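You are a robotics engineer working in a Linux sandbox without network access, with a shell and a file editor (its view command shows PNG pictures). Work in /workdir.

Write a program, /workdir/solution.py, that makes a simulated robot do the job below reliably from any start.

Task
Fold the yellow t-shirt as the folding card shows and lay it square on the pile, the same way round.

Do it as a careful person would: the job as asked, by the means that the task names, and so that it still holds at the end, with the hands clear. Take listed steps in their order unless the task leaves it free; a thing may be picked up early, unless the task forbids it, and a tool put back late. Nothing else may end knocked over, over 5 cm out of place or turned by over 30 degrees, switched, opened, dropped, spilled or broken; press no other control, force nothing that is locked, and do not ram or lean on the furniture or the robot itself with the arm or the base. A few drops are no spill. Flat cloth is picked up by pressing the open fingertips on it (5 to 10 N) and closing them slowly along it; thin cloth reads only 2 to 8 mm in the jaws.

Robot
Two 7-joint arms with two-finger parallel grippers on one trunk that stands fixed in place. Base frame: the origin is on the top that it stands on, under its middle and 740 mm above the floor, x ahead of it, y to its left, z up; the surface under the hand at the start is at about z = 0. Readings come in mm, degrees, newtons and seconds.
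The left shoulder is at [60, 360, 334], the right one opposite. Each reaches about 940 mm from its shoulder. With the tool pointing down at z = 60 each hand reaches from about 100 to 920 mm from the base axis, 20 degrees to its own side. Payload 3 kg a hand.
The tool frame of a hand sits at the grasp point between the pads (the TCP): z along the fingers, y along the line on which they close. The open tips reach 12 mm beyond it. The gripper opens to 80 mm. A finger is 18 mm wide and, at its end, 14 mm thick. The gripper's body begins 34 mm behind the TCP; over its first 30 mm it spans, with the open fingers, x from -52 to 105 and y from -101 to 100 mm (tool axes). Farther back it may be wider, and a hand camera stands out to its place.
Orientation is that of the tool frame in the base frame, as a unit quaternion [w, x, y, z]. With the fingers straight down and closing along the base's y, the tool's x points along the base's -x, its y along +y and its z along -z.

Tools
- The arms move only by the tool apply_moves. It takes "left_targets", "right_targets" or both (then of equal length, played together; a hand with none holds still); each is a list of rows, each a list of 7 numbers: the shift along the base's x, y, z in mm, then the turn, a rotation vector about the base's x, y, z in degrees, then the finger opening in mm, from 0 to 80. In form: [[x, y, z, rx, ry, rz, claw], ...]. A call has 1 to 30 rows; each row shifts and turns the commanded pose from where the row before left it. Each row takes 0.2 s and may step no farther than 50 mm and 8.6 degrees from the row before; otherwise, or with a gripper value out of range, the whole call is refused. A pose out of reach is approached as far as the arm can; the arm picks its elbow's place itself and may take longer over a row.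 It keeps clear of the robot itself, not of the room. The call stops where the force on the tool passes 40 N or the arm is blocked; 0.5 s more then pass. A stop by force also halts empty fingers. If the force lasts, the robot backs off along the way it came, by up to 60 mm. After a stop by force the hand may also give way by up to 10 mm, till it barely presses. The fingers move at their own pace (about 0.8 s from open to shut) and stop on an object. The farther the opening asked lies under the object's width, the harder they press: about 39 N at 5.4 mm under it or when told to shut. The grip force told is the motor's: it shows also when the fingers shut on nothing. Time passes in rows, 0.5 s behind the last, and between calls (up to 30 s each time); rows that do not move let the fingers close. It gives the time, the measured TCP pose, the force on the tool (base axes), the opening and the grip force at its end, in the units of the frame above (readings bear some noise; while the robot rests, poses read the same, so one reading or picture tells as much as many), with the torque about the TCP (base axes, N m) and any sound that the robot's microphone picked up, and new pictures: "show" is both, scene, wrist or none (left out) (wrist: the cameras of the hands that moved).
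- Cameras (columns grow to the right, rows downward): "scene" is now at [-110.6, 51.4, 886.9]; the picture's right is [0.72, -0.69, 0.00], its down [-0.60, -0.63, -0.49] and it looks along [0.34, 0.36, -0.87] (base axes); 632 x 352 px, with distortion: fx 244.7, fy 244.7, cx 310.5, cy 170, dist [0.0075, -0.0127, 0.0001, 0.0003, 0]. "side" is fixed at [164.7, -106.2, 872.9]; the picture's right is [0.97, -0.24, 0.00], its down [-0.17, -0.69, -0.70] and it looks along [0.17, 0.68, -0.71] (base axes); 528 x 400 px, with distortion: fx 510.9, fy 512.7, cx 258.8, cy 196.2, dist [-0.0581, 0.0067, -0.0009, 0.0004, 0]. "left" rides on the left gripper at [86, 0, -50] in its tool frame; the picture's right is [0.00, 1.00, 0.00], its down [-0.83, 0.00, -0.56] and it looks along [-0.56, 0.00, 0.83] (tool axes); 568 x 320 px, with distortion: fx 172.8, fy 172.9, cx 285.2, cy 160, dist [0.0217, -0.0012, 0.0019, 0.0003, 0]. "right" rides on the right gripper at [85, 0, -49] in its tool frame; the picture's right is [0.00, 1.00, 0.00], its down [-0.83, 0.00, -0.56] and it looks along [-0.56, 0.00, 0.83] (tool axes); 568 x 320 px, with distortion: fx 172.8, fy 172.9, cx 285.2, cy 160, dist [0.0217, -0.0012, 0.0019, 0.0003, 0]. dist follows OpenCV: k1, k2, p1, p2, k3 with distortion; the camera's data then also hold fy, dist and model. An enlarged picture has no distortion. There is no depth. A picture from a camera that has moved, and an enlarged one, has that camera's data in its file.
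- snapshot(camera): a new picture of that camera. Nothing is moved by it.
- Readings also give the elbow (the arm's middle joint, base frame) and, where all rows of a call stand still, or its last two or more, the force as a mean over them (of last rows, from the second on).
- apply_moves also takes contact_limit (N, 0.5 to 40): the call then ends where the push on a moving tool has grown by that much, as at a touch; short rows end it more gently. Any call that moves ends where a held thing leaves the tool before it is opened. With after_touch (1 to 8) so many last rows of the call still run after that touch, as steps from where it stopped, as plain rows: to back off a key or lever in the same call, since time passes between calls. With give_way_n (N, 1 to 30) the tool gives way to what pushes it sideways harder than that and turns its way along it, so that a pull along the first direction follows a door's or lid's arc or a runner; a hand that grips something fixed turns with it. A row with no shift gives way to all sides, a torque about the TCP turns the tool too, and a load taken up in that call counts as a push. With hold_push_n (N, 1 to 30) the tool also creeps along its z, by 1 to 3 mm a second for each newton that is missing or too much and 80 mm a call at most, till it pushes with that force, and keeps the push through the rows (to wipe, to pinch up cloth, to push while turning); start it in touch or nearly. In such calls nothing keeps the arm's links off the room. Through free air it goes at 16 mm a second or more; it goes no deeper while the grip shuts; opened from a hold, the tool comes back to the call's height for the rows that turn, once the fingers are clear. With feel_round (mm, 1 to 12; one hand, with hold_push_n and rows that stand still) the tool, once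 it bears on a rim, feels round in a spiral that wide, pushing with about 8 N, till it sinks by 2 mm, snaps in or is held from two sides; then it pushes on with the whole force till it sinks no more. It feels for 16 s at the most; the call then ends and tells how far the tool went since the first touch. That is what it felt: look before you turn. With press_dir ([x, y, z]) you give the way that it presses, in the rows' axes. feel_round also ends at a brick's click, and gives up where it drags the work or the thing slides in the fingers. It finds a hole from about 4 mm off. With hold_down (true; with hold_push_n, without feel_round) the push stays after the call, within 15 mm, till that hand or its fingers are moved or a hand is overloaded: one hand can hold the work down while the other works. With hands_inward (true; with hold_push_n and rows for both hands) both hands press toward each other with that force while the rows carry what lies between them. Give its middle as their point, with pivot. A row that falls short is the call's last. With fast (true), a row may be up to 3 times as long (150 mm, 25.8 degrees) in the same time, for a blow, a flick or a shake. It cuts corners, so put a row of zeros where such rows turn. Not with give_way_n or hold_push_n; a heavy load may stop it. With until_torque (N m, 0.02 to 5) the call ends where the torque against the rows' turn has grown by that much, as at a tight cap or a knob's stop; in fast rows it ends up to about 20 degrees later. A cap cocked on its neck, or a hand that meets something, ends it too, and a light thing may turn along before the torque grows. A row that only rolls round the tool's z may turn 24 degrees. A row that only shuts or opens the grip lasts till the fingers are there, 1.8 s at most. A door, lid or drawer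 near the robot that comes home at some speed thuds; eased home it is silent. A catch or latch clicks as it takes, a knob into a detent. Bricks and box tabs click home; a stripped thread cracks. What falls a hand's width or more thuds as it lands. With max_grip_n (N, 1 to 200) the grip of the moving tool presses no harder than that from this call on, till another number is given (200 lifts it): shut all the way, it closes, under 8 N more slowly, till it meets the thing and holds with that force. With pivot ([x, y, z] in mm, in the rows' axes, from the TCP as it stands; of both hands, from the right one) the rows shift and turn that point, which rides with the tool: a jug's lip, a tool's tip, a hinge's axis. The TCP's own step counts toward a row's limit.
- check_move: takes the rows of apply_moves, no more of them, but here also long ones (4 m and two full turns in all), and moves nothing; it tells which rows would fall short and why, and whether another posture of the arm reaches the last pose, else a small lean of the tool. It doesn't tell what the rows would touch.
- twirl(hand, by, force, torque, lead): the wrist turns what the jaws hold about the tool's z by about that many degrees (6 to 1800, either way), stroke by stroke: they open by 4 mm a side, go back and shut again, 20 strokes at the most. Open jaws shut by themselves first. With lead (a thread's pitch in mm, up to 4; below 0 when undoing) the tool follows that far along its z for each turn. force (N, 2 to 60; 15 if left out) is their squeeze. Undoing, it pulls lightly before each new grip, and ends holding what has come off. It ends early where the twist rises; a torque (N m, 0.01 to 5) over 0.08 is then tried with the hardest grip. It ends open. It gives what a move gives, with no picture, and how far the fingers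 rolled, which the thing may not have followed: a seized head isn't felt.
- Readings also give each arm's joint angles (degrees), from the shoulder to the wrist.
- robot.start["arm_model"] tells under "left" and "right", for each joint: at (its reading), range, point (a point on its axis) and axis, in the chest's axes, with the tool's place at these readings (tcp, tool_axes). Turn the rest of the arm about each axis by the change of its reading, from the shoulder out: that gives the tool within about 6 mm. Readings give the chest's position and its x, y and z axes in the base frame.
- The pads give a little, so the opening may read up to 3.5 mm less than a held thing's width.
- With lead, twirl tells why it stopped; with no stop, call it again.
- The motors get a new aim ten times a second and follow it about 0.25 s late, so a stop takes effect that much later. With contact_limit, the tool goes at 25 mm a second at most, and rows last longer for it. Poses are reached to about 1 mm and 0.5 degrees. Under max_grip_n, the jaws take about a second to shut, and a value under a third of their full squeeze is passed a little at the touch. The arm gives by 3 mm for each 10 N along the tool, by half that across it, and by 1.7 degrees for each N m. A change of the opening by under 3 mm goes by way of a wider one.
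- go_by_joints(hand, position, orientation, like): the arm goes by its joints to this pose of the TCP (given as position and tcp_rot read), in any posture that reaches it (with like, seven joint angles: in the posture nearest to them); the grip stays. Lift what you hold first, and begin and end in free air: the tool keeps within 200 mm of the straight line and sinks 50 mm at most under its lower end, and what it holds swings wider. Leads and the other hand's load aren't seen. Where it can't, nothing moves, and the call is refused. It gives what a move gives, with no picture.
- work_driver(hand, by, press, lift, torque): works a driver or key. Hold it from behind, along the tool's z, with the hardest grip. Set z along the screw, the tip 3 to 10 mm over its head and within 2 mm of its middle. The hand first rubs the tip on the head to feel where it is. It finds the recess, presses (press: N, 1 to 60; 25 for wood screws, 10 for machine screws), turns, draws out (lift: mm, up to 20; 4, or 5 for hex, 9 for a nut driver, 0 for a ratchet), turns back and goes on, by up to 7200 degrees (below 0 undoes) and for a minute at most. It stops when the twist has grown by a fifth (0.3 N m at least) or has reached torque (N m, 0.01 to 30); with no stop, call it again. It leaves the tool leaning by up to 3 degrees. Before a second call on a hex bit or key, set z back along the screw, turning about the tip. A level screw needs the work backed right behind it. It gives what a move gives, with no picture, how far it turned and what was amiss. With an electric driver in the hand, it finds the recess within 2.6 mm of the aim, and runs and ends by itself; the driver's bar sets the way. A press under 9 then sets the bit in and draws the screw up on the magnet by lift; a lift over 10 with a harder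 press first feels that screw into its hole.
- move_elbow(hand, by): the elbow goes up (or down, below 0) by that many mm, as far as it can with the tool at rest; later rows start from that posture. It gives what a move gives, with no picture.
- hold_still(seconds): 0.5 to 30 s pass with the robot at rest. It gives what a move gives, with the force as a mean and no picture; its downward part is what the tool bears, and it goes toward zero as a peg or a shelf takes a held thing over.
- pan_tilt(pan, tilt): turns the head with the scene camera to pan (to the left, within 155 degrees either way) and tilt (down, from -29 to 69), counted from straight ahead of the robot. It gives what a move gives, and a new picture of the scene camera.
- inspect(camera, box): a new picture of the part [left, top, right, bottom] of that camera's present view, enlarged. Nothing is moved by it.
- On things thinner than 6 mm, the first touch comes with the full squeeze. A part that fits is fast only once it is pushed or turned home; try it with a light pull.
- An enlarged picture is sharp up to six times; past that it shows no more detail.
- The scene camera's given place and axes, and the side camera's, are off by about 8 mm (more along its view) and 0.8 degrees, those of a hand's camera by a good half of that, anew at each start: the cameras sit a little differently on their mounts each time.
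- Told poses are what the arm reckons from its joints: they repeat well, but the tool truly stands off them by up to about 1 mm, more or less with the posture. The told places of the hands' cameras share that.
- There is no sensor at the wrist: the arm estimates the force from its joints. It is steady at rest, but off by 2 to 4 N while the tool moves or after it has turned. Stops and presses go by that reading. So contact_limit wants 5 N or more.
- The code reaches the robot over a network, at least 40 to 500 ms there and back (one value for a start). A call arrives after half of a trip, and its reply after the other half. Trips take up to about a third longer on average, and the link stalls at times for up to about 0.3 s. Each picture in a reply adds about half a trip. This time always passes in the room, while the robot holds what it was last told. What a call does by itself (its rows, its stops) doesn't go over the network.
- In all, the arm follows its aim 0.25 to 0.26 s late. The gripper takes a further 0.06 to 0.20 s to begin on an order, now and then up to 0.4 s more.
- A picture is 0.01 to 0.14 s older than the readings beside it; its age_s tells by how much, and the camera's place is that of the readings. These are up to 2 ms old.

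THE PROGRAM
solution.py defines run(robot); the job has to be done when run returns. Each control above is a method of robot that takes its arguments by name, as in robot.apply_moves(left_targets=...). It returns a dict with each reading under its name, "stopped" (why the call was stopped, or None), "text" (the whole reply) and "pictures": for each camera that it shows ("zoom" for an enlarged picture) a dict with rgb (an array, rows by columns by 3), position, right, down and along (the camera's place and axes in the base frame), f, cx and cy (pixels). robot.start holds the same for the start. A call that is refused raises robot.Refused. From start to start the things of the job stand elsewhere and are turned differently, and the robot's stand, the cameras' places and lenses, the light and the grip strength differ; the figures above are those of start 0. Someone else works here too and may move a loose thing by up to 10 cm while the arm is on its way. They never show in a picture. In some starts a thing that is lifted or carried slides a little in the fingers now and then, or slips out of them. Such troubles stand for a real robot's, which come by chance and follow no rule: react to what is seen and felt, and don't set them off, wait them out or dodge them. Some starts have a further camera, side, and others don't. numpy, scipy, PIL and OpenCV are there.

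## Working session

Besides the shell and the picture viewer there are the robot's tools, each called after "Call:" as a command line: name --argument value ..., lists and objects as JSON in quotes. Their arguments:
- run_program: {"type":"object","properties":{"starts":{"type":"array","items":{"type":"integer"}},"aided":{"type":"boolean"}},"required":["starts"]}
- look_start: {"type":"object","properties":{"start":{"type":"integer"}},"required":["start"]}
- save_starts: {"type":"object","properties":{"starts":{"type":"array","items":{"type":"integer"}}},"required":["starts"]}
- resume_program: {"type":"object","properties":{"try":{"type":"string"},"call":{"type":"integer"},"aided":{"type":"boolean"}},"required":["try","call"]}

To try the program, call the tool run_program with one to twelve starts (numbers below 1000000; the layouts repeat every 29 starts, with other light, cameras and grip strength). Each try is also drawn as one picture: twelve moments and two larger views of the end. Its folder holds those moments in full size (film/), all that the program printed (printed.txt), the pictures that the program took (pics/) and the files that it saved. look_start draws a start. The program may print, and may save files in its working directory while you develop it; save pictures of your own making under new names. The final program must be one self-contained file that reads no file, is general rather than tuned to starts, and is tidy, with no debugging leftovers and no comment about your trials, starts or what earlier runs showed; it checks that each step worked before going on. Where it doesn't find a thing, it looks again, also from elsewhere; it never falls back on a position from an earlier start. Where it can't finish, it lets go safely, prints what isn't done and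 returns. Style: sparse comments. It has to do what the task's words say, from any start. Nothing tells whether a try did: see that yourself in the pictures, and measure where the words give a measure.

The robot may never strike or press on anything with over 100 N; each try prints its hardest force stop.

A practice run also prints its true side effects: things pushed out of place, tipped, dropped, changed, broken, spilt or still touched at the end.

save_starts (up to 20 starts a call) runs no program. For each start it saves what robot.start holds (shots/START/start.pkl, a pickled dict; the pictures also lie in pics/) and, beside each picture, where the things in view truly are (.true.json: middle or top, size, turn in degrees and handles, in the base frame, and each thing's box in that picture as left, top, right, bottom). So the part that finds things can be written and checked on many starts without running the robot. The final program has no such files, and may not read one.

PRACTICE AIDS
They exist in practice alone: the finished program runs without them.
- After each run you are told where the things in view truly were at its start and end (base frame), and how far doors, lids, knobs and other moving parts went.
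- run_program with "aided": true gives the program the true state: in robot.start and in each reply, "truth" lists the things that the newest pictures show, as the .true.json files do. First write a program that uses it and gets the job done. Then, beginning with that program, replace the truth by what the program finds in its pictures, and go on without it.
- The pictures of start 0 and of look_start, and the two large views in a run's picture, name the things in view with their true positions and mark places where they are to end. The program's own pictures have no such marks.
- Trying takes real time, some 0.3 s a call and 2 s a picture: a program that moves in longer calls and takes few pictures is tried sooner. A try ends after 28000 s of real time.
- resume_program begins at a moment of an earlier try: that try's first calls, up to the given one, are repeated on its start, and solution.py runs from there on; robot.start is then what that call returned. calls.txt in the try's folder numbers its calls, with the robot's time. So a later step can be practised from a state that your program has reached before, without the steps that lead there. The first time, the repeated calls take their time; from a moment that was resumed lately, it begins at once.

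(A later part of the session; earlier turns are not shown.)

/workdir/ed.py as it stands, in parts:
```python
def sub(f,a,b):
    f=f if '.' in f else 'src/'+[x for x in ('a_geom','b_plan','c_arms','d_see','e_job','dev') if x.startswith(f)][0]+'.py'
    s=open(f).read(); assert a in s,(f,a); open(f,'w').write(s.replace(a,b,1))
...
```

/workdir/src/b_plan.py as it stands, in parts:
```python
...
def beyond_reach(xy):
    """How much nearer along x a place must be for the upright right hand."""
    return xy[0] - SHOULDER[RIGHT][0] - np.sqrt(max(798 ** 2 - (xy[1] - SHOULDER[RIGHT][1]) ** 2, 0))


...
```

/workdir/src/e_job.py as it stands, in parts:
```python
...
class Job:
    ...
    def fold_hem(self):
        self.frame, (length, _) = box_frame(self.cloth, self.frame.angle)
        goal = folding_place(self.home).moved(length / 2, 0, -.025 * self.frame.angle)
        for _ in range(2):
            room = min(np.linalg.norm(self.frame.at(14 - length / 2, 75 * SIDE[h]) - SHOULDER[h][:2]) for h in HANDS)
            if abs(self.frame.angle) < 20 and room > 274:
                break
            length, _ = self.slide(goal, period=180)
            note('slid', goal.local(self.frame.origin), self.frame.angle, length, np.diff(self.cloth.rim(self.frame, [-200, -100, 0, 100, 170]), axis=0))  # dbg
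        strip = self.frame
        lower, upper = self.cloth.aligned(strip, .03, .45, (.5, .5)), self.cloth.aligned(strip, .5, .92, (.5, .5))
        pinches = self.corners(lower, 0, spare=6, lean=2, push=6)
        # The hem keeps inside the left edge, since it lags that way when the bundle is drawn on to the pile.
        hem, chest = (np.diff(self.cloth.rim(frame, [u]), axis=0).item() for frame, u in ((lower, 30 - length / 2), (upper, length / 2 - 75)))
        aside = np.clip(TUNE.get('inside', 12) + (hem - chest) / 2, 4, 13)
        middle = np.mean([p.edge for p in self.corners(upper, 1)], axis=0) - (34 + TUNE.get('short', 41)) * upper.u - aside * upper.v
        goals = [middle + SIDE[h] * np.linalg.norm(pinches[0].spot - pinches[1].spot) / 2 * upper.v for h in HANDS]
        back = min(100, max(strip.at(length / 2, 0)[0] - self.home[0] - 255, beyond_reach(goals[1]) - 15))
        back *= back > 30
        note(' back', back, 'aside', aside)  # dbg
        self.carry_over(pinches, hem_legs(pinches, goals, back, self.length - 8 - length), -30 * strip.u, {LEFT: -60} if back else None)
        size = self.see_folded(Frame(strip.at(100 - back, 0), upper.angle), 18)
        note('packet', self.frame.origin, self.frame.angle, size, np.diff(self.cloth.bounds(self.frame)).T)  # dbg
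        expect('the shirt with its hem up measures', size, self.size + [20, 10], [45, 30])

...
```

```bash
cd /workdir && cat src/a_geom.py src/c_arms.py
```

```text
"""Fold the yellow t-shirt as on the card and lay it on the pile. Units: mm, degrees, newtons."""
from contextlib import suppress

import cv2
import numpy as np
from scipy.ndimage import gaussian_filter, map_coordinates
from scipy.optimize import least_squares
from scipy.spatial.transform import Rotation

LEFT, RIGHT = HANDS = ('left', 'right')
SIDE = {LEFT: 1, RIGHT: -1}
SHOULDER = {h: np.array([60.0, 360.0 * SIDE[h], 334.0]) for h in HANDS}
GIVE = .3  # mm that an arm gives for each newton along the tool


class Trouble(Exception):
    """A step did not work."""


class Stopped(Trouble):
    """The robot ended a move early."""


class NoHold(Trouble):
    """The fingers missed the cloth or lost it."""


# ---------------------------------------------------------------- geometry

def heading(angle):
    return np.array([np.cos(np.radians(angle)), np.sin(np.radians(angle))])


def bearing(v):
    return np.degrees(np.arctan2(v[1], v[0]))


def unit(v):
    return v / np.linalg.norm(v)


def nearest(angle, near, period):
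    return angle + period * np.round((near - angle) / period)


def turn(vector):
    return Rotation.from_rotvec(vector, degrees=True).as_matrix()


class Frame:
    """Axes on the table: u from the hem to the collar, v to its left (side 1) or right (side -1)."""

    def __init__(self, origin, angle, side=1):
        self.origin, self.angle, self.side = np.array(origin, float), angle, side
        self.u, self.v = heading(angle), side * heading(angle + 90)

    def at(self, u, v):
        return self.origin + u * self.u + v * self.v

    def local(self, points):
        return (points - self.origin) @ self.u, (points - self.origin) @ self.v

    def moved(self, u, v, by=0.0):
        return Frame(self.at(u, v), self.angle + by, self.side)


def pose(xy, z, yaw, lean=(0, 0)):
    """Tool pose with the fingers down; they point towards `lean` by as many degrees as it is long."""
    return np.array([xy[0], xy[1], z], float), turn([lean[1], -lean[0], 0]) @ turn([0, 0, yaw]) @ np.diag([-1.0, 1, -1])


def yaw_of(axes):
    return bearing(axes[:, 1]) - 90


def eased(hand, xy, z, yaw, lean=(0, 0), about=None):
    """The same, leaning just enough to keep the wrist within reach and clear of both shoulders.

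    A pinch that closes along `about` leans as little as it can, and only so that both fingers stay level."""
    out, other = unit(xy - SHOULDER[hand][:2]), SHOULDER[hand] * [1, -1, 1]
    way = out if about is None else heading(nearest(bearing(about) + 90, bearing(out), 180))
    if about is None and np.linalg.norm(xy - SHOULDER[hand][:2]) < 470 and way[1] * SIDE[hand] < -.3:
        way = unit(np.array([way[0], -.3 * SIDE[hand]]))
    lean = np.array(lean, float)
    for _ in range(25):
        place, axes = pose(xy, z, yaw, lean)
        reach = place - 207 * axes[:, 2] - SHOULDER[hand]
        wrist = np.linalg.norm(reach + 88 * unit(np.cross(np.cross([0, 0, 1], reach), axes[:, 2])))
        if not (250 if about is None else 208) <= wrist <= 708:
            lean += 2 * way * np.sign(wrist - 470)
        elif about is None and np.linalg.norm(reach + SHOULDER[hand] - other) < 255:
            lean += 2 * unit(other[:2] - xy)
        else:
            break
    return place, axes


def drawn_in(hand, goal):
    """For a pose of the stretched arm, a nearer and higher one from which it can swing without sweeping wide."""
    out = goal[0][:2] - SHOULDER[hand][:2]
    if np.linalg.norm(out) > 690:
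        return eased(hand, SHOULDER[hand][:2] + 610 * unit(out), max(goal[0][2], 330), yaw_of(goal[1]))
    return None


def steps(start, legs, length, angle=8.0):
    """Cuts the legs ({hand: pose}) into rows that the hands play together."""
    rows, now = {h: [] for h in start}, dict(start)
    for leg in legs:
        moves = {h: np.r_[leg[h][0] - now[h][0],
                          Rotation.from_matrix(leg[h][1] @ now[h][1].T).as_rotvec(degrees=True)] for h in rows}
        n = max(int(np.ceil(max(np.linalg.norm(m[:3]) / length, np.linalg.norm(m[3:]) / angle, 1))) for m in moves.values())
        for h in rows:
            rows[h] += [moves[h] / n] * n
        now = leg
    return rows


# ---------------------------------------------------------------- arm model

LINKS = np.array([[0, 0, 0], [0, 0, 0], [0, 0, 316], [82.5, 0, 0], [-82.5, 0, 384], [0, 0, 0], [-88, 0, 107]])
LOWEST, HIGHEST = np.array([[-164, -99, -164, 6, -164, -33, -209], [164, 99, 164, 176, 164, 179, 119]])


def chain(hand, joints):
    """Tool place, tool axes, joint places and joint axes."""
    place, axes, points, hinges = SHOULDER[hand], np.eye(3), [], []
    for i, angle in enumerate(np.radians(joints)):
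        place = place + axes @ LINKS[i]
        sign = 1 if i % 2 else -SIDE[hand]
        c, s = np.cos(angle), sign * np.sin(angle)
        points.append(place)
        hinges.append(axes[:, 1] if i % 2 else sign * axes[:, 2])
        axes = axes @ ([[c, 0, s], [0, 1, 0], [-s, 0, c]] if i % 2 else [[c, -s, 0], [s, c, 0], [0, 0, 1]])
    return place + 100 * axes[:, 2], axes, np.array(points), np.array(hinges)


def follow(hand, joints, goal, rounds=2, free=np.ones(7)):
    """The least change of the joints that reaches the goal, which is how the arm itself moves."""
    for _ in range(rounds):
        place, axes, points, hinges = chain(hand, joints)
        error = np.r_[(goal[0] - place) / 300, Rotation.from_matrix(goal[1] @ axes.T).as_rotvec()]
        jacobian = np.vstack([np.cross(hinges, place - points).T / 300, hinges.T]) * free
        change = jacobian.T @ np.linalg.solve(jacobian @ jacobian.T + 1e-3 * np.eye(6), error)
        joints = joints + np.degrees(change) / max(1, 2 * np.abs(change).max())
    return joints


def posture(hand, goal, swing=0.0):
    """Joints for a pose, with the third joint at `swing`."""
    azimuth = bearing(goal[0] - SHOULDER[hand])
    roll = nearest((yaw_of(goal[1]) - azimuth) * SIDE[hand], -45, 360)
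    guess = np.array([-azimuth * SIDE[hand] - swing, 0, swing, 120, 0, 60, roll])
    return follow(hand, guess, goal, 14, np.array([1, 1, 0, 1, 1, 1, 1]))


def best_swing(hand, legs, widest):
    """Cost and swing that best keep the elbow off the trunk and inside `widest`, and the joints off their ends."""
    place, axes = legs[-1][hand]
    legs = [{hand: leg[hand]} for leg in legs] + [{hand: eased(hand, place[:2], max(place[2], 200), yaw_of(axes))}] * (len(legs) > 1)

    def cost(swing):
        goal, track = legs[0][hand], [posture(hand, legs[0][hand], swing)]
        for row in steps(legs[0], legs[1:], 45, 20)[hand]:
            goal = goal[0] + row[:3], turn(row[3:]) @ goal[1]
            track.append(follow(hand, track[-1], goal))
        track, elbows = np.array(track), np.array([chain(hand, joints)[2][3] for joints in track])
        faults = (elbows[:, 1] - widest, 200 - np.linalg.norm(elbows[:, :2] - [-100, 0], axis=1),
                  12 * (3 - np.minimum(track - LOWEST, HIGHEST - track)), 2 * np.minimum(np.abs(track[:, 2]) - 45, 4 * (track[:, 3] - 160)))
        return max(0, *map(np.max, faults)) + abs(swing) / 5 + np.ptp(track[:, 4]) / 10
    return min((cost(swing), swing) for swing in range(-60, 61, 15))


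# ---------------------------------------------------------------- moving

class Arms:
    def __init__(self, robot):
        self.robot, self.now = robot, robot.start
        self.gap = dict.fromkeys(HANDS, 80.0)
        self.widest = 375.0
        if LEFT not in robot.start['pictures']: robot.start['pictures'].update(robot.snapshot(camera=LEFT)['pictures'])  # dbg

    def pose(self, hand):
        return np.array(self.now[hand + '_position'], float), Rotation.from_quat(np.roll(self.now[hand + '_tcp_rot'], -1)).as_matrix()

    def holds(self, hand):
        return 1.3 < self.now[hand + '_finger_gap'] < 20

    def heed(self, reply):
        self.now = reply
        TUNE['elbow'] = max(TUNE.get('elbow', 0), reply['left_elbow'][1])  # dbg
        if reply['stopped'] or 'short by' in reply['text']:  # dbg
            note('!!', [l[:230] for l in self.now['text'].split('\n') if 'short' in l or 'stopped' in l], *[(self.now[h + '_position'], self.now[h + '_joint angles']) for h in HANDS])  # dbg
        if reply['stopped']:
            raise Stopped(reply['stopped'])

    def play(self, rows, **options):
        for first in range(0, len(next(iter(rows.values()))), 30):
            targets = {h + '_targets': [[float(x) for x in row] for row in r[first:first + 30]] for h, r in rows.items()}
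            self.heed(self.robot.apply_moves(**targets, **options))
            if 'short by' in self.now['text']:
                break

    def distances(self, legs):
        return [max(np.linalg.norm(leg[h][0] - self.pose(h)[0]) for h in leg) for leg in legs]

    def move(self, legs, length=45.0, within=15):
        """Goes through the legs, leaving out one at which an arm falls short."""
        for _ in range(3):
            rows = steps({h: self.pose(h) for h in legs[0]}, legs, length)
            self.play({h: [[*row, self.gap[h]] for row in rows[h]] for h in rows})
            left = self.distances(legs)
            if left[-1] < within:
                return
            legs = legs[np.argmin(left) + 1:] or legs[-1:]
        raise Trouble('a pose is out of reach')

    def carry(self, legs, length):
        """Moves with cloth in the fingers. If one hand loses it, the other lays it back."""
        start = {h: self.pose(h) for h in legs[0]}
        try:
            self.move(legs, length)
        finally:
            if not all(map(self.holds, start)):
                done = np.argmin(self.distances(legs))
                note('!! slipped at', done, [self.now[h + '_finger_gap'] for h in start])  # dbg
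                if any(map(self.holds, start)):
                    self.move(legs[:done][::-1] + [start], length)
                raise NoHold('the cloth slipped out of the fingers')

    def grip(self, hands, gap, rows=2, **options):
        self.gap.update(dict.fromkeys(hands, gap))
        self.play({h: [[0] * 6 + [gap]] * rows for h in hands}, **options)

    def shift(self, hands, by, length=45.0):
        self.move([{h: (self.pose(h)[0] + by, self.pose(h)[1]) for h in hands}], length)

    def rise(self, hands, z=200, away=(0, 0)):
        """Up and upright, moving `away` and a little apart once the fingers are clear."""
        legs = [{}, {}]
        for h in hands:
            place, axes = self.pose(h)
            if place[2] < z - 10:
                aside = np.add(away, [0, 35 * SIDE[h] * (len(hands) - 1)])
                for leg, share, height in zip(legs, (.3, 1), (max(place[2], .6 * z), z)):
                    leg[h] = eased(h, place[:2] + share * aside, height, yaw_of(axes))
        if legs[0]:
            self.move(legs, within=z / 2.5)

    def release(self):
        """Opens both hands and lifts them clear, whatever has gone before."""
        for move in (lambda: self.grip(HANDS, 80, 4), lambda: self.shift(HANDS, [0, 0, 50]), lambda: self.rise(HANDS, 260)):
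            with suppress(Trouble, self.robot.Refused):
                move()

    def travel(self, hand, legs, swing=None):
        """Goes to the first of the legs, in a posture that suits them all."""
        goal, swing = legs[0][hand], best_swing(hand, legs, self.widest)[1] if swing is None else swing
        if drawn_in(hand, self.pose(hand)):
            self.move([{hand: drawn_in(hand, self.pose(hand))}], within=60)
        end = drawn_in(hand, goal) or goal
        for stations in ([end], [eased(hand, end[0][:2] + [40, 60 * SIDE[hand]], 380, yaw_of(end[1])), end]):
            with suppress(self.robot.Refused):
                for place, axes in stations:
                    self.heed(self.robot.go_by_joints(
                        hand=hand, position=place.tolist(), like=posture(hand, (place, axes), swing).tolist(),
                        orientation=np.roll(Rotation.from_matrix(axes).as_quat(), 1).tolist()))
                break
            note('!! refused', hand, place, self.now[hand + '_joint angles'])  # dbg
        if self.distances([{hand: goal}])[0] > 10:
            self.move([{hand: end}, {hand: goal}], within=50)

    def park_right(self):
        place = pose([400, -430], 400, 0)
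        if np.linalg.norm(self.pose(RIGHT)[0] - place[0]) > 30:
            self.travel(RIGHT, [{RIGHT: place}])

    def look(self, xy, yaw=0):
        """A picture from straight above the place."""
        self.rise(HANDS)
        self.park_right()
        if self.gap[LEFT] < 60:
            self.grip([LEFT], 80)
        xy = np.array([np.clip(xy[0], 245, 480), xy[1]])
        self.travel(LEFT, [{LEFT: eased(LEFT, xy + 57 * heading(yaw), 400, yaw, -25 * heading(yaw))}])
        height, width = self.robot.start['pictures'][LEFT]['rgb'].shape[:2]
        box = [int(share * size) for share, size in zip((.27, .08, .73, .78), (width, height) * 2)]
        reply = self.robot.inspect(camera=LEFT, box=box)
        spy(reply)  # dbg
        return reply['pictures']['zoom']

    def press(self, aim, push):
        """Lowers the open fingertips from the heights last aimed at, till the arms give as they should under `push`."""
        for _ in range(6):
            lack = {h: np.clip(GIVE * push[h] + aim[h] - self.pose(h)[0][2], 0, 5) for h in aim}
            if max(lack.values()) < .5:
                break
            aim = {h: aim[h] - lack[h] for h in aim}
            self.play({h: [[0, 0, -lack[h] / 2, 0, 0, 0, self.gap[h]]] * 2 for h in aim})
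        if TUNE.get('press'): note('  press', _, [self.pose(h)[0][2] for h in aim], [self.pose(h)[0][2] - aim[h] for h in aim], [self.now[h + '_contact_force'][2] for h in aim])  # dbg

    def pinch(self, pinches):
        """Presses the open fingertips on the cloth and shuts them along it, the inner one staying where it is."""
        for _ in range(3):
            self.gap.update({p.hand: p.gap for p in pinches})
            self.move(approach(pinches)[1:3])
            with suppress(Stopped):
                self.press({p.hand: p.height for p in pinches}, {p.hand: p.push for p in pinches})
            self.gap.update({p.hand: 0 for p in pinches})
            for _ in range(3):
                with suppress(Stopped):
                    gaps = [self.now[p.hand + '_finger_gap'] for p in pinches]
                    n = int(max(gaps) / 13) + 1
                    self.play({p.hand: [[*(-p.out * gap / 2 / n), 0, 0, 0, 0, gap * left / n] for left in range(n)[::-1]] + [[0] * 7, [0, 0, 8, 0, 0, 0, 0]]
                               for p, gap in zip(pinches, gaps)})
                    break
            note(' shut', [self.now[p.hand + '_finger_gap'] for p in pinches])  # dbg
            pinches = [p for p in pinches if not self.holds(p.hand)]
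            if not pinches:
                return
            self.play({p.hand: [[*(p.out * p.gap / 4), 0, 0, 0, 0, p.gap * part] for part in (.5, 1)] for p in pinches})
            for p in pinches:
                p.depth, p.gap, p.push = p.depth + 3, min(p.gap + 7, 80), p.push + 2
        raise NoHold('the fingers get no hold of the cloth')
```

```bash
cd /workdir && cat src/d_see.py src/dev.py r1.py v1.py mk.sh; cat mock.py; cat m8.py
```

```text
# ---------------------------------------------------------------- seeing

def yellow(rgb):
    r, g, b = np.moveaxis(rgb.astype(float), -1, 0)
    return (r > 1.7 * b + 10) & (g > .55 * r) & (g > 1.45 * b) & (r > 40)


def red(rgb):
    r, g, b = np.moveaxis(rgb.astype(float), -1, 0)
    return (r > 1.7 * g + 5) & (r > 1.3 * b) & (g < 1.45 * b + 5) & (r > 35)


class Camera:
    """The camera that took a picture, corrected by `error`: a shift and a turn in its own axes."""

    def __init__(self, picture, error):
        axes = np.transpose([picture[a] for a in ('right', 'down', 'along')])
        self.place, self.axes = picture['position'] + axes @ error[:3], axes @ turn(error[3:])
        self.f, self.centre = picture['f'], np.array([picture['cx'], picture['cy']])

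    def pixels(self, points):
        rays = (points - self.place) @ self.axes
        return self.centre + self.f * rays[..., :2] / np.maximum(rays[..., 2:], 1e-3)

    def points(self, pixels, z):
        rays = np.c_[(pixels - self.centre) / self.f, np.ones(len(pixels))] @ self.axes.T
        return self.place + rays * (z - self.place[2]) / rays[:, 2:]


def largest(mask):
    """The outline of the largest blob of a mask, and that blob filled."""
    mask = cv2.morphologyEx(cv2.morphologyEx(mask.astype(np.uint8), cv2.MORPH_OPEN, np.ones((3, 3))), cv2.MORPH_CLOSE, np.ones((3, 3)))
    outline = max(cv2.findContours(mask, cv2.RETR_EXTERNAL, cv2.CHAIN_APPROX_NONE)[0], key=cv2.contourArea, default=np.zeros((1, 1, 2), np.int32))
    return outline[:, 0], cv2.drawContours(np.zeros_like(mask), [outline], -1, 1, -1)


def mount_error(pictures):
    """How the camera sits on the hand, from pictures of the spread shirt: its outline must be the same in all."""
    outlines, masks = zip(*[largest(yellow(p['rgb'])) for p in pictures])
    outlines = [o[np.all((o > 3) & (o < np.array(m.shape[::-1]) - 4), axis=1)][::3] for o, m in zip(outlines, masks)]
    inside = gaussian_filter(cv2.distanceTransform(masks[0], cv2.DIST_L2, 5) - cv2.distanceTransform(1 - masks[0], cv2.DIST_L2, 5), 1.5)
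    usual = np.array([4, 4, 5, .4, .4, .4])

    def misfit(x):
        points = np.vstack([Camera(p, x * usual).points(o, 3) for p, o in zip(pictures[1:], outlines[1:])])
        return np.r_[map_coordinates(inside, Camera(pictures[0], x * usual).pixels(points).T[::-1], order=1, output=float, mode='nearest') - .6, 2 * x]
    fit = least_squares(misfit, least_squares(misfit, np.zeros(6), loss='soft_l1').x, loss='cauchy')
    note('mount', fit.x * usual, np.percentile(np.abs(misfit(np.zeros(6))), [50, 90]), np.percentile(np.abs(fit.fun), [50, 90]))  # dbg
    return fit.x * usual if np.median(np.abs(fit.fun)) < 1 and np.abs(fit.x).max() < 5 else np.zeros(6)


def patch(picture, error, colour, z, cell=1.5):
    """The largest patch of that colour, seen on a level plane at height z, as a grid of points."""
    xs, ys = np.meshgrid(np.arange(60, 860, cell), np.arange(-600, 1050, cell), indexing='ij')
    pixels = np.clip(Camera(picture, error).pixels(np.stack([xs, ys, np.full_like(xs, z)], -1)), -9, 9999).astype(np.float32)
    mask = largest(colour(cv2.remap(np.ascontiguousarray(picture['rgb']), pixels, None, cv2.INTER_LINEAR)))[1] > 0
    return Patch(np.stack([xs[mask], ys[mask]], 1), cell)


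def glimpse(pictures, colour, z, otherwise):
    """Roughly where wide pictures show that colour."""
    best = max((patch(picture, np.zeros(6), colour, z, 4) for picture in pictures), key=lambda found: found.area)
    return best.middle if best.area > 8e3 else otherwise


class Patch:
    def __init__(self, points, cell):
        self.points, self.area = points, len(points) * cell ** 2

    @property
    def middle(self):
        return self.points.mean(0)

    def rim(self, frame, places, across=True):
        """Lowest and highest v at each u of `places`, or lowest and highest u at each v."""
        along, other = frame.local(self.points)[::1 if across else -1]
        bands = [other[np.abs(along - place) < 5] for place in places]
        if min(map(len, bands)) == 0:
            raise Trouble('the shirt has not the shape that it should have')
        return np.array([np.percentile(band, [.3, 99.7]) for band in bands]).T

    def bounds(self, frame):
        return np.percentile(frame.local(self.points), [.2, 99.8], axis=1).T

    def squared(self, angle, side=1, spread=20):
        """A frame about its middle, turned from `angle` so that the box around the patch is smallest."""
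        frames = [Frame(self.middle, angle + by, side) for by in np.arange(-spread, spread + 1)]
        sample = Patch(self.points[::7], 1)
        return min(frames, key=lambda f: np.prod(np.diff(np.percentile(f.local(sample.points), [1.5, 98.5], axis=1), axis=0)))

    def aligned(self, frame, first, last, weights):
        """The frame turned along the side edges (weighted low v, high v), between two shares of the length."""
        for _ in range(2):
            places = np.interp(np.linspace(first, last, 14), [0, 1], self.bounds(frame)[0])
            line = np.dot(weights, self.rim(frame, places))
            slope = np.median([(line[j] - line[i]) / (places[j] - places[i]) for i in range(14) for j in range(i + 4, 14)])
            frame = frame.moved(0, 0, frame.side * np.degrees(np.arctan(slope)))
        return frame


def spread_frame(cloth):
    """Frame of the spread shirt, from the middle of its hem; v points to the side that the arms can lift best."""
    def hem_length(frame):
        u = frame.local(cloth.points)[0]
        return np.sum(u < np.percentile(u, .05) + 10)
    frame = max((Frame(cloth.middle, angle, 1 if cloth.middle[1] < -50 else -1) for angle in range(-40, 41, 2)), key=hem_length)
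    frame = cloth.aligned(frame, .06, .45, (.5, .5))
    start = cloth.bounds(frame)[0, 0]
    return frame.moved(start, cloth.rim(frame, start + np.arange(30, 200, 20)).mean())


def half_frame(cloth, lane):
    """Frame of the shirt with one side folded in, from the hem's end of that fold."""
    frame = cloth.aligned(lane, .09, .82, (1, 0))
    start = cloth.bounds(frame)[0, 0]
    return frame.moved(start, np.median(cloth.rim(frame, start + np.arange(40, 380, 20))[0]))


def box_frame(cloth, angle):
    """Frame about the middle of a folded shirt, and its length and width."""
    frame = cloth.aligned(cloth.squared(angle), .12, .8, (.5, .5))
    (start, end), _ = cloth.bounds(frame)
    low, high = np.median(cloth.rim(frame, np.linspace(start + 25, end - 45, 9)), axis=1)
    return frame.moved((start + end) / 2, (low + high) / 2), np.array([end - start, high - low])


def pile_frame(pile):
    """Frame of the top shirt of the pile, with u towards the end where the shoulders slope away from the collar."""
    def filled(frame):
        u = frame.local(pile.points)[0]
        return np.sum(u > u.max() - 20)
    square = pile.squared(0, spread=45)
    return box_frame(pile, min((square.moved(0, 0, by) for by in (0, 90, 180, -90)), key=filled).angle)
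TUNE = {}
def setup(job): pass
def after(job): pass
def _fmt(x):
    if isinstance(x, np.ndarray): x = x.tolist()
    if isinstance(x, (list, tuple)): return '[' + ' '.join(map(_fmt, x)) + ']'
    if isinstance(x, (float, np.floating)): return f'{x:.1f}' if abs(x) < 20 else f'{x:.0f}'
    return str(x)
def note(*a):
    with open('log.txt', 'a') as f: print(*map(_fmt, a), file=f)
def spy(reply):
    if 'truth' not in reply: note('look -')
    for t in reply.get('truth', []):
        if t['name'] == 'yellow t-shirt': note('  top', t['top_z'])
        if t['name'] == 'yellow t-shirt' and t['top_z'] > 50 and t['lies_open'] < .4: TUNE['truth'] = t
def corners(job): pass
def resume(robot, error, pile):
    job = Job(robot); job.error = np.array(error, float); job.arms.gap = {h: min(80, robot.start[h + "_finger_gap"]) for h in HANDS}
    job.pile = Frame(pile, 0); job.size = np.array([212., 174]); job.arms.widest = max(375, pile[1] + 60); return job
def corners(job):
    if 'truth' in TUNE: note('corners', [np.round(job.pile.local(np.array(c[:2]))) for c in TUNE['truth']['corners']], 'elbow', TUNE['elbow'])
def after(job): corners(job)
V = [dict(), dict(aside=3, inset=24)]
def setup(job):
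    k = int(job.robot.start['left_position'][0] * 10) % len(V); TUNE.update(V[k], look=1); note('tune', k)
cat src/a_geom.py src/b_plan.py src/c_arms.py src/d_see.py src/e_job.py src/dev.py $@ > solution.py
import pickle
exec(open('off.py').read())
for f in 'b_plan c_arms d_see e_job dev'.split(): exec(open(f'src/{f}.py').read())
note = lambda *a: None
mount_error = lambda p: np.zeros(6)
_patch = patch
def patch(p, *a): return _patch(p, *a) if p else J[0].truth
J = []
def poly(f, P):
    P = np.array([f.at(*p) for p in P]); m = np.zeros((600, 1100), np.uint8)
    cv2.fillPoly(m, [np.round(np.stack([P[:, 1] + 600, P[:, 0]], 1) / 1.5).astype(np.int32)], 1); i, j = np.nonzero(m)
    return Patch(np.stack([i * 1.5, j * 1.5 - 600], 1), 1.5)
HALF = [(0, 166), (266, 166), (258, 204), (346, 252), (411, 140), (440, 66), (452, 55), (435, 0)]
FOLD = [(-110, -91), (-110, 91), (85, 91), (110, 55), (95, 0), (110, -55), (85, -91)]
class Mock:
    class Refused(Exception): pass
    def __init__(s, n):
        s.W = layout(n); s.start = pickle.load(open(f'shots/{n}/start.pkl', 'rb')); s.q = {h: np.array(s.start[h + '_joint angles']) for h in HANDS}
        s.M = {}; s.stage = 'survey'; s.lean = {}
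    def check(s, hands, kind):
        Sp = {h: spheres(h, s.q[h]) for h in HANDS}; M = {'arms': (dist(*Sp.values()) - 22, 0)}
        for h in hands:
            M.update(single(s.W, h, [s.q[h]], 0))
        for k, (v, _) in M.items():
            if v < s.M.setdefault(s.stage, {}).get(k + kind, 1e9): s.M[s.stage][k + kind] = v
    def reply(s):
        r = dict(stopped=None, text='', left_elbow=[0,0,0], left_contact_force=[0,0,0], right_contact_force=[0,0,0])
        for h in HANDS:
            p, R, _, _ = chain(h, s.q[h]); r.update({h + '_position': p.tolist(), h + '_tcp_rot': np.roll(Rotation.from_matrix(R).as_quat(), 1), h + '_finger_gap': 4., h + '_joint angles': s.q[h]})
        return r
    def apply_moves(s, **k):
        T = {h: k[h + '_targets'] for h in HANDS if h + '_targets' in k}; G = {h: chain(h, s.q[h])[:2] for h in T}
        for i in range(len(next(iter(T.values())))):
            for h in T:
                r = np.array(T[h][i]); assert np.linalg.norm(r[:3]) <= 50 and np.linalg.norm(r[3:6]) <= 8.6 and 0 <= r[6] <= 80, r
                G[h] = G[h][0] + r[:3], turn(r[3:6]) @ G[h][1]; s.q[h] = follow(h, s.q[h], G[h], 3)
                e = np.linalg.norm(chain(h, s.q[h])[0] - G[h][0])
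                if e > 4: s.M.setdefault(s.stage, {})[h[0] + 'reach'] = -e
                if G[h][0][2] < 25: s.lean[s.stage + h[0]] = max(s.lean.get(s.stage + h[0], 0), round(np.degrees(np.arccos(min(1, -G[h][1][2, 2])))))
            s.check(T, '')
        return s.reply()
    def go_by_joints(s, hand, position, orientation, like):
        q0 = s.q[hand]
        for t in np.linspace(0, 1, 12): s.q[hand] = q0 + (np.array(like) - q0) * t; s.check([hand], 'J')
        e = np.linalg.norm(chain(hand, s.q[hand])[0] - position)
        if e > 3: s.M.setdefault(s.stage, {})[hand[0] + 'ik'] = -e
        return s.reply()
    def inspect(s, **k): return dict(pictures=dict(zoom=None))
Arms.press = lambda s, *p: None
BACK = [0]; _hl = hem_legs; expect = lambda *a: None
def hem_legs(p, g, b, k): BACK[0] = b; return _hl(p, g, b, k)
STRIP = [(-217, -92), (-217, 92), (195, 92), (217, 55), (205, 0), (217, -55), (195, -92)]
class Dry(Job):
    def smooth(s, *a): s.robot.stage = 'smooth'; super().smooth(*a)
    def find(s, colour, z, area, guess):
        s.picture = s.arms.look(guess); W = s.robot.W
        return poly(W['pile'], FOLD) if colour is red else s.truth
    def survey(s):
        J[:] = [s]
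        s.truth = poly(s.robot.W['shirt'], HALF + [(u, -v) for u, v in HALF[::-1]]); super().survey()
    def flip(s):
        s.robot.stage = 'flip'; s.f = f = flipping_lane(spread_frame(s.cloth)); s.f = f = f.moved(0, -105, 1 * f.side)
        s.truth = poly(f, [(0, 0), (0, 268), (266, 259), (258, 296), (335, 339), (411, 232), (452, 147), (435, 92), (452, 37), (430, 0)]); super().flip()
    def fold_side(s):
        s.robot.stage = 'side'; s.shape = STRIP; s.f = s.f.moved(217, 92)
        s.truth = poly(s.f, s.shape); super().fold_side()
    def slide(s, b, *f, **o):
        st = s.robot.stage; s.robot.stage += 'S'; s.f = b.moved(0, 0, 3 * (st == 'hem' and s.frame.angle > 45)); s.truth = poly(s.f, s.shape); r = super().slide(b, *f, **o); s.robot.stage = st
        P = s.truth.points[::20]; m = room(s.robot.W, np.c_[P, np.zeros((len(P), 2))])
        for k, v in m.items(): s.robot.M[st + 'S']['cloth' + k] = v
        return r
    def take(s, pinches, legs, *a):
        super().take(pinches, legs, *a)
        if s.robot.stage == 'hem': s.f = s.f.moved(100 - BACK[0], 0); s.shape = FOLD; s.truth = poly(s.f, FOLD)
        if s.robot.stage == 'turn': s.shape = FOLD; s.truth = poly(s.f.moved(-100, 0, 180), FOLD)
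        if s.robot.stage == 'stack': s.truth = poly(s.robot.W['pile'], FOLD); s.alpha = bearing(pulling_way(s.pile)) - s.pile.angle
    def fold_hem(s): s.robot.stage = 'hem'; super().fold_hem()
    def turn_over(s): s.robot.stage = 'turn'; super().turn_over()
    def stack(s): s.robot.stage = 'stack'; super().stack()
if __name__ == '__main__':
    for n in map(int, sys.argv[1:]):
        r = Mock(n); j = Dry(r); j.survey(); j.flip(); j.fold_side(); j.fold_hem(); j.turn_over(); j.stack()
        print(n, r.W['o'], 'a', round(j.alpha), 'back', round(BACK[0]), {k: v for k, v in r.lean.items() if v > 5}, ' | '.join(st + ' ' + ' '.join(f'{k}={v:.0f}' for k, v in M.items() if v < 14) for st, M in r.M.items() if min(M.values()) < 14))
exec(open('mock.py').read().split("if __name__")[0])
n = int(sys.argv[1]); key = sys.argv[2]; r = Mock(n); j = Dry(r)
_c = Mock.check
def check(s, hands, kind):
    _c(s, hands, kind)
    if s.stage == sys.argv[3] and RIGHT in hands:
        Sp = spheres(RIGHT, s.q[RIGHT]); d = [room(s.W, x[None])[key] for x in Sp]
        if min(d) < 12: print(kind, chain(RIGHT, s.q[RIGHT])[0], np.round(chain(RIGHT, s.q[RIGHT])[1][:, 2] * 57), int(np.argmin(d)), Sp[np.argmin(d)], round(min(d)))
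Mock.check = check
j.survey(); j.flip(); j.fold_side(); j.fold_hem(); j.turn_over()
```

```bash
cd /workdir && python mock.py 7; python m8.py 7 leaf hem; cat off.py | head -80
```

```text
7 [-50. 450.] a 132 back 63 {'turnr': 9, 'stackl': 9} flip rfan=11 | side rjointJ=-36 rleaf=8 rjoint=-36 | hemS clothfront=11 | hem arms=5 lfront=-6 rleaf=-29 | turn rfan=10 rleaf=11
 [565. 268.  50.] [-10.  14. -54.] 18 [562. 177.  92.  27.] -5
 [565. 268.  50.] [-10.  14. -54.] 18 [562. 177.  92.  27.] -5
 [565. 268.  50.] [-10.  14. -54.] 18 [562. 177.  92.  27.] -5
 [576. 266.  49.] [ -8.  16. -54.] 18 [572. 174.  88.  27.] -13
 [587. 264.  48.] [ -6.  18. -54.] 18 [581. 171.  84.  27.] -16
 [598. 262.  46.] [ -4.  19. -53.] 10 [615. 187. 253.  52.] -19
 [609. 260.  45.] [ -3.  21. -53.] 10 [620. 179. 249.  52.] -29
 [606. 256.  70.] [ -1.  16. -55.] 18 [596. 165. 109.  27.] -22
 [603. 253.  95.] [  2.  10. -56.] 18 [591. 166. 142.  27.] -20
 [600. 250. 120.] [  4.   4. -57.] 18 [586. 168. 175.  27.] -6
 [556. 203. 226.] [  0.   0. -57.] 13 [628. 194. 290.  30.] 12
import sys, json, glob
exec(open('src/a_geom.py').read())
np.set_printoptions(precision=0, suppress=True, linewidth=200)
def spheres(h, q):
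    p, R, P, A = chain(h, q); L = []
    seg = lambda a, b, r, n: [L.append([*(a + (b - a) * t), r]) for t in np.linspace(0, 1, n)]
    seg(P[0], P[2] - unit(P[2] - P[0]) * 80, 68, 4); seg(P[3], P[3], 72, 1)
    k = P[4] - A[4] * np.sign(A[4] @ (P[4] - P[3])) * 270
    seg(k, P[4], 62, 5); z = R[:, 2]
    seg(P[6] - 120 * z, P[6] - 30 * z, 52, 3)
    seg(p - 64 * z - 72 * R[:, 1], p - 64 * z + 72 * R[:, 1], 30, 5); seg(p - 62 * z + 78 * R[:, 0], p - 62 * z + 30 * R[:, 0], 27, 2)
    return np.array(L)
BASES = {h: np.array([[*SHOULDER[h][:2], z, r] for z, r in ((0, 85), (50, 80), (100, 76), (150, 72), (200, 70), (250, 80), (300, 90))]) for h in HANDS}
POLE = np.array([[-45, 0, 0, 160], [-45, 0, 100, 130], [-45, 0, 200, 90]] + [[-100, 0, z, 45] for z in range(250, 900, 50)])
def dist(A, B): return (np.linalg.norm(A[:, None, :3] - B[None, :, :3], axis=2) - A[:, None, 3] - B[None, :, 3]).min()
def tent(Sp, c, yaw, L, W, Hh):
    f = Frame(c, yaw); u, v = f.local(Sp[:, :2]); n = unit(np.array([Hh, W / 2]))
    a = np.abs(u) - L / 2; b = np.maximum((np.abs(v) - W / 2) * n[0] + Sp[:, 2] * n[1], Sp[:, 2] - Hh)
    return (np.where((a > 0) & (b > 0), np.hypot(a, b), np.maximum(a, b)) - Sp[:, 3]).min()
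def cuboid(Sp, c, yaw, L, W, Hh):
    u, v = Frame(c, yaw).local(Sp[:, :2]); d = np.stack([np.abs(u) - L / 2, np.abs(v) - W / 2, Sp[:, 2] - Hh], 1)
    return (np.linalg.norm(np.maximum(d, 0), axis=1) + np.minimum(d.max(1), 0) - Sp[:, 3]).min()
def layout(s):
    th = {}
    for f in glob.glob(f'shots/{s}/pics/*.true.json'):
        for t in json.load(open(f))['things']: th[t['name']] = t
    k = np.array(th['yellow t-shirt']['own_corners'])[:, :2]; fan = np.array(th['exhaust fan']['centre'][:2]); o = fan + [-350, 410]
    W = dict(o=o, shirt=Frame((k[0] + k[1]) / 2, bearing(k[0] - k[1]) - 90))
    c = th.get('folding card'); W['card'] = (c['centre'][:2], c['yaw']) if c else (o + [650, 420], -90)
    p = th.get('folded red t-shirt'); W['pile'] = Frame(p['centre'][:2], p['yaw'] + 90) if p else Frame(*{0: ((272, 780), 0), 7: ((262, 836), 0), 5: ((328, 364), 0), 24: ((315, 370), 0), 17: ((275, 230), 0), 26: ((275, 245), 0)}[s])
    return W
def room(W, Sp):
    o = W['o']
    return dict(fan=cuboid(Sp, o + [350, -410], 0, 210, 210, 85), leaf=tent(Sp, o + [689, -500], 90, 420, 193, 265), card=tent(Sp, *W['card'], 320, 163, 213),
                pile=cuboid(Sp, W['pile'].origin, W['pile'].angle, 229, 189, 42), front=o[0] + 790 - (Sp[:, 0] + Sp[:, 3]).max(), wall=o[1] + 595 - (Sp[:, 1] + Sp[:, 3]).max())
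def trace0(h, legs, swing, q=None):
    now = legs[0][h]
    if q is None: q = posture(h, now, swing)
    Q = [q]; err = 0
    for r in steps(legs[0], legs[1:], 45, 15)[h]:
        now = now[0] + r[:3], turn(r[3:]) @ now[1]; q = follow(h, q, now); Q.append(q)
        err = max(err, np.linalg.norm(chain(h, q)[0] - now[0]))
    return np.array(Q), err
def single(W, h, Q, err):
    M = {}; o = LEFT if h == RIGHT else RIGHT
    for i, q in enumerate(Q):
        Sp = spheres(h, q); m = room(W, Sp)
        m.update(pole=dist(Sp[2:], POLE) - 18, own=min(dist(Sp[13:], BASES[h]) - 15, dist(Sp[9:13], BASES[h]) + 20), base=dist(Sp, BASES[o]) - 22, joint=12 * min((q - LOWEST).min(), (HIGHEST - q).min()))
        for k, v in m.items():
            if v < M.get(h[0] + k, (1e9,))[0]: M[h[0] + k] = (v, i)
    if err > 6: M[h[0] + 'reach'] = (-err, 0)
    return M
def judge(W, legs, swings=(0,), other=None):
    T = {h: [] for h in legs[0]}
    for h in T:
        for s in swings:
            Q, err = trace0(h, legs, s); M = single(W, h, Q, err)
            T[h].append((s, [spheres(h, q) for q in Q], M))
    best = None
    if len(T) == 1:
        h, = T; return max(((min(v[0] for v in M.values()), s, M) for s, _, M in T[h]), key=lambda t: min(t[0], 40) - abs(t[1]) * .05)
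    for sl, Sl, Ml in T[LEFT]:
        for sr, Sr, Mr in T[RIGHT]:
            d = [dist(a, b) for a, b in zip(Sl, Sr)]; M = {**Ml, **Mr, 'arms': (min(d) - 22, int(np.argmin(d)))}
            sc = sum(min(v[0] - 40, 0) ** 2 for v in M.values()) + abs(sl) + abs(sr)
            if best is None or sc < best[0]: best = sc, min(v[0] for v in M.values()), (sl, sr), M
    return best[1:]
def show(r, lim=35):
    return f"{r[0]:.0f} {r[1]} " + ' '.join(f'{k}={v[0]:.0f}@{v[1]}' for k, v in sorted(r[2].items(), key=lambda t: t[1][0]) if v[0] < lim)
def maxlean(legs): return {h[0]: int(max(np.degrees(np.arccos(min(1, -l[h][1][2, 2]))) for l in legs)) for h in legs[0]}
```

```bash
cd /workdir && for d in runs/0[4-6]*; do if [ -f $d/log.txt ]; then b=$(grep -h ' back' $d/log.txt | head -1); s=${d##*start}; echo "$d L$((s%29)) $b"; fi; done | awk '$4>0' | tail -40; (echo 0 1 9 21 6 27 | xargs -n1 -P2 python mock.py)
```

```text
runs/045_start1 L1  back 42
runs/045_start6 L6  back 0.6
runs/045_start9 L9  back 38
runs/052_start0 L0  back 105 collar [741 378]
runs/052_start1 L1  back 58 collar [748 230]
runs/052_start18 L18  back 13.5 collar [703 153]
runs/052_start21 L21  back 57 collar [744 241]
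runs/052_start26 L26  back 10.1 collar [699 -107]
runs/052_start27 L27  back 4.8 collar [708 131]
runs/052_start3 L3  back 7.5 collar [697 -109]
runs/052_start7 L7  back 105 collar [742 378]
runs/055_start377 L0  back 100 collar [723 384]
runs/055_start378 L1  back 53 collar [742 238]
runs/055_start384 L7  back 100 collar [742 363]
runs/055_start386 L9  back 54 collar [742 241]
runs/058_start406 L0  back 100 aside 13.0
runs/058_start407 L1  back 47 aside 9.0
runs/058_start415 L9  back 48 aside 8.3
runs/061_start435 L0  back 100 aside 11.1
runs/061_start436 L1  back 46 aside 8.3
runs/061_start442 L7  back 100 aside 12.2
runs/061_start456 L21  back 49 aside 9.8
1 [  0. 300.] a 106 back 63 {'stackl': 9} flip arms=8 | side lleaf=0 rfan=2 | turn rleaf=11
0 [  0. 450.] a 132 back 100 {'turnr': 9, 'stackl': 9} side rjointJ=-9 rjoint=-9 | hem lreach=-13 | turn rbase=-2 | stackS ljoint=10
9 [  0. 300.] a 120 back 63 {'stackl': 9} flip arms=8 | side lleaf=0 rfan=2 | turn rleaf=11
21 [  0. 300.] a 140 back 63 {'stackl': 9} flip arms=8 | side lleaf=0 rfan=2 | turn rleaf=11
6 [  0. 200.] a 130 back 0 {'stackl': 9} flip rpole=14 | side lleaf=6 | hem arms=9 lfront=-1 rleaf=6 rfront=-1 | turn lfrontJ=9 rleaf=-2 lfront=9
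27 [  0. 200.] a 137 back 0 {'stackl': 9} flip rfan=13 | side lleaf=-10 rfan=2 | hem arms=9 lfront=2 rleaf=5 rfront=2 | turn lfrontJ=11 rleaf=-3 lfront=11
```

```bash
cd /workdir && cat ed.py && python - <<'E'
from ed import *
sub('e', "beyond_reach(goals[1]) - 15))", "1.7 * beyond_reach(goals[1]) - 15))")
E
sh mk.sh r1.py; (echo 7 0 | xargs -n1 -P2 python mock.py); python m8.py 7 leaf hem
```

```text
def sub(f,a,b):
    f=f if '.' in f else 'src/'+[x for x in ('a_geom','b_plan','c_arms','d_see','e_job','dev') if x.startswith(f)][0]+'.py'
    s=open(f).read(); assert a in s,(f,a); open(f,'w').write(s.replace(a,b,1))
def cut(f,a,b,new):
    f=f if '.' in f else 'src/'+[x for x in ('a_geom','b_plan','c_arms','d_see','e_job','dev') if x.startswith(f)][0]+'.py'
    s=open(f).read(); i=s.index(a); j=s.index(b,i+1) if b else len(s); open(f,'w').write(s[:i]+new+s[j:])
7 [-50. 450.] a 132 back 87 {'turnr': 9, 'stackl': 9} flip rfan=11 | side rjointJ=-36 rleaf=8 rjoint=-36 | hemS clothfront=11 | hem arms=-5 rleaf=-11 | turn rfan=13 rbase=13
0 [  0. 450.] a 132 back 100 {'turnr': 9, 'stackl': 9} side rjointJ=-9 rjoint=-9 | hem lreach=-13 | turn rbase=-2 | stackS ljoint=10
 [554. 270.  48.] [ -6.  10. -56.] 18 [549. 183.  97.  27.] 8
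 [567. 267.  47.] [ -5.  11. -56.] 18 [561. 179.  93.  27.] -3
 [580. 265.  45.] [ -4.  13. -55.] 18 [572. 176.  88.  27.] -11
 [576. 260.  83.] [ -1.   7. -57.] 18 [566. 176. 134.  27.] 2
```

```bash
cd /workdir && python - <<'E'
from ed import *
sub('e', "1.7 * beyond_reach(goals[1]) - 15))", "2 * beyond_reach(goals[1])))")
E
sh mk.sh r1.py; (echo 7 1 6 27 3 4| xargs -n1 -P2 python mock.py); python m8.py 7 leaf hem
```

```text
1 [  0. 300.] a 106 back 63 {'stackl': 9} flip arms=8 | side lleaf=0 rfan=2 | turn rleaf=11
7 [-50. 450.] a 132 back 100 {'turnr': 9, 'stackl': 9} flip rfan=11 | side rjointJ=-36 rleaf=8 rjoint=-36 | hemS clothfront=11 | hem arms=-11 rleaf=4 rbase=10 | turn rbase=14
6 [  0. 200.] a 130 back 0 {'stackl': 9} flip rpole=14 | side lleaf=6 | hem arms=9 lfront=-1 rleaf=6 rfront=-1 | turn lfrontJ=9 rleaf=-2 lfront=9
27 [  0. 200.] a 137 back 0 {'stackl': 9} flip rfan=13 | side lleaf=-10 rfan=2 | hem arms=9 lfront=2 rleaf=5 rfront=2 | turn lfrontJ=11 rleaf=-3 lfront=11
3 [   0. -100.] a 96 back 0 {'stackl': 9} flip lwallJ=-0 lpole=-7 rcard=3 | side lwallJ=13 lpile=11 rcard=13 | hem arms=9 lfront=7 rfront=7
4 [  0. 100.] a 103 back 0 {'stackl': 9} side lleaf=1 | hem arms=6
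 [562. 268.  45.] [ -2.   9. -56.] 18 [553. 182.  94.  27.] 4
```

```bash
cd /workdir && cp -r src src_071 && python -c "
import ast;ast.parse(open('solution.py').read())"
```

```text
(no output)
```

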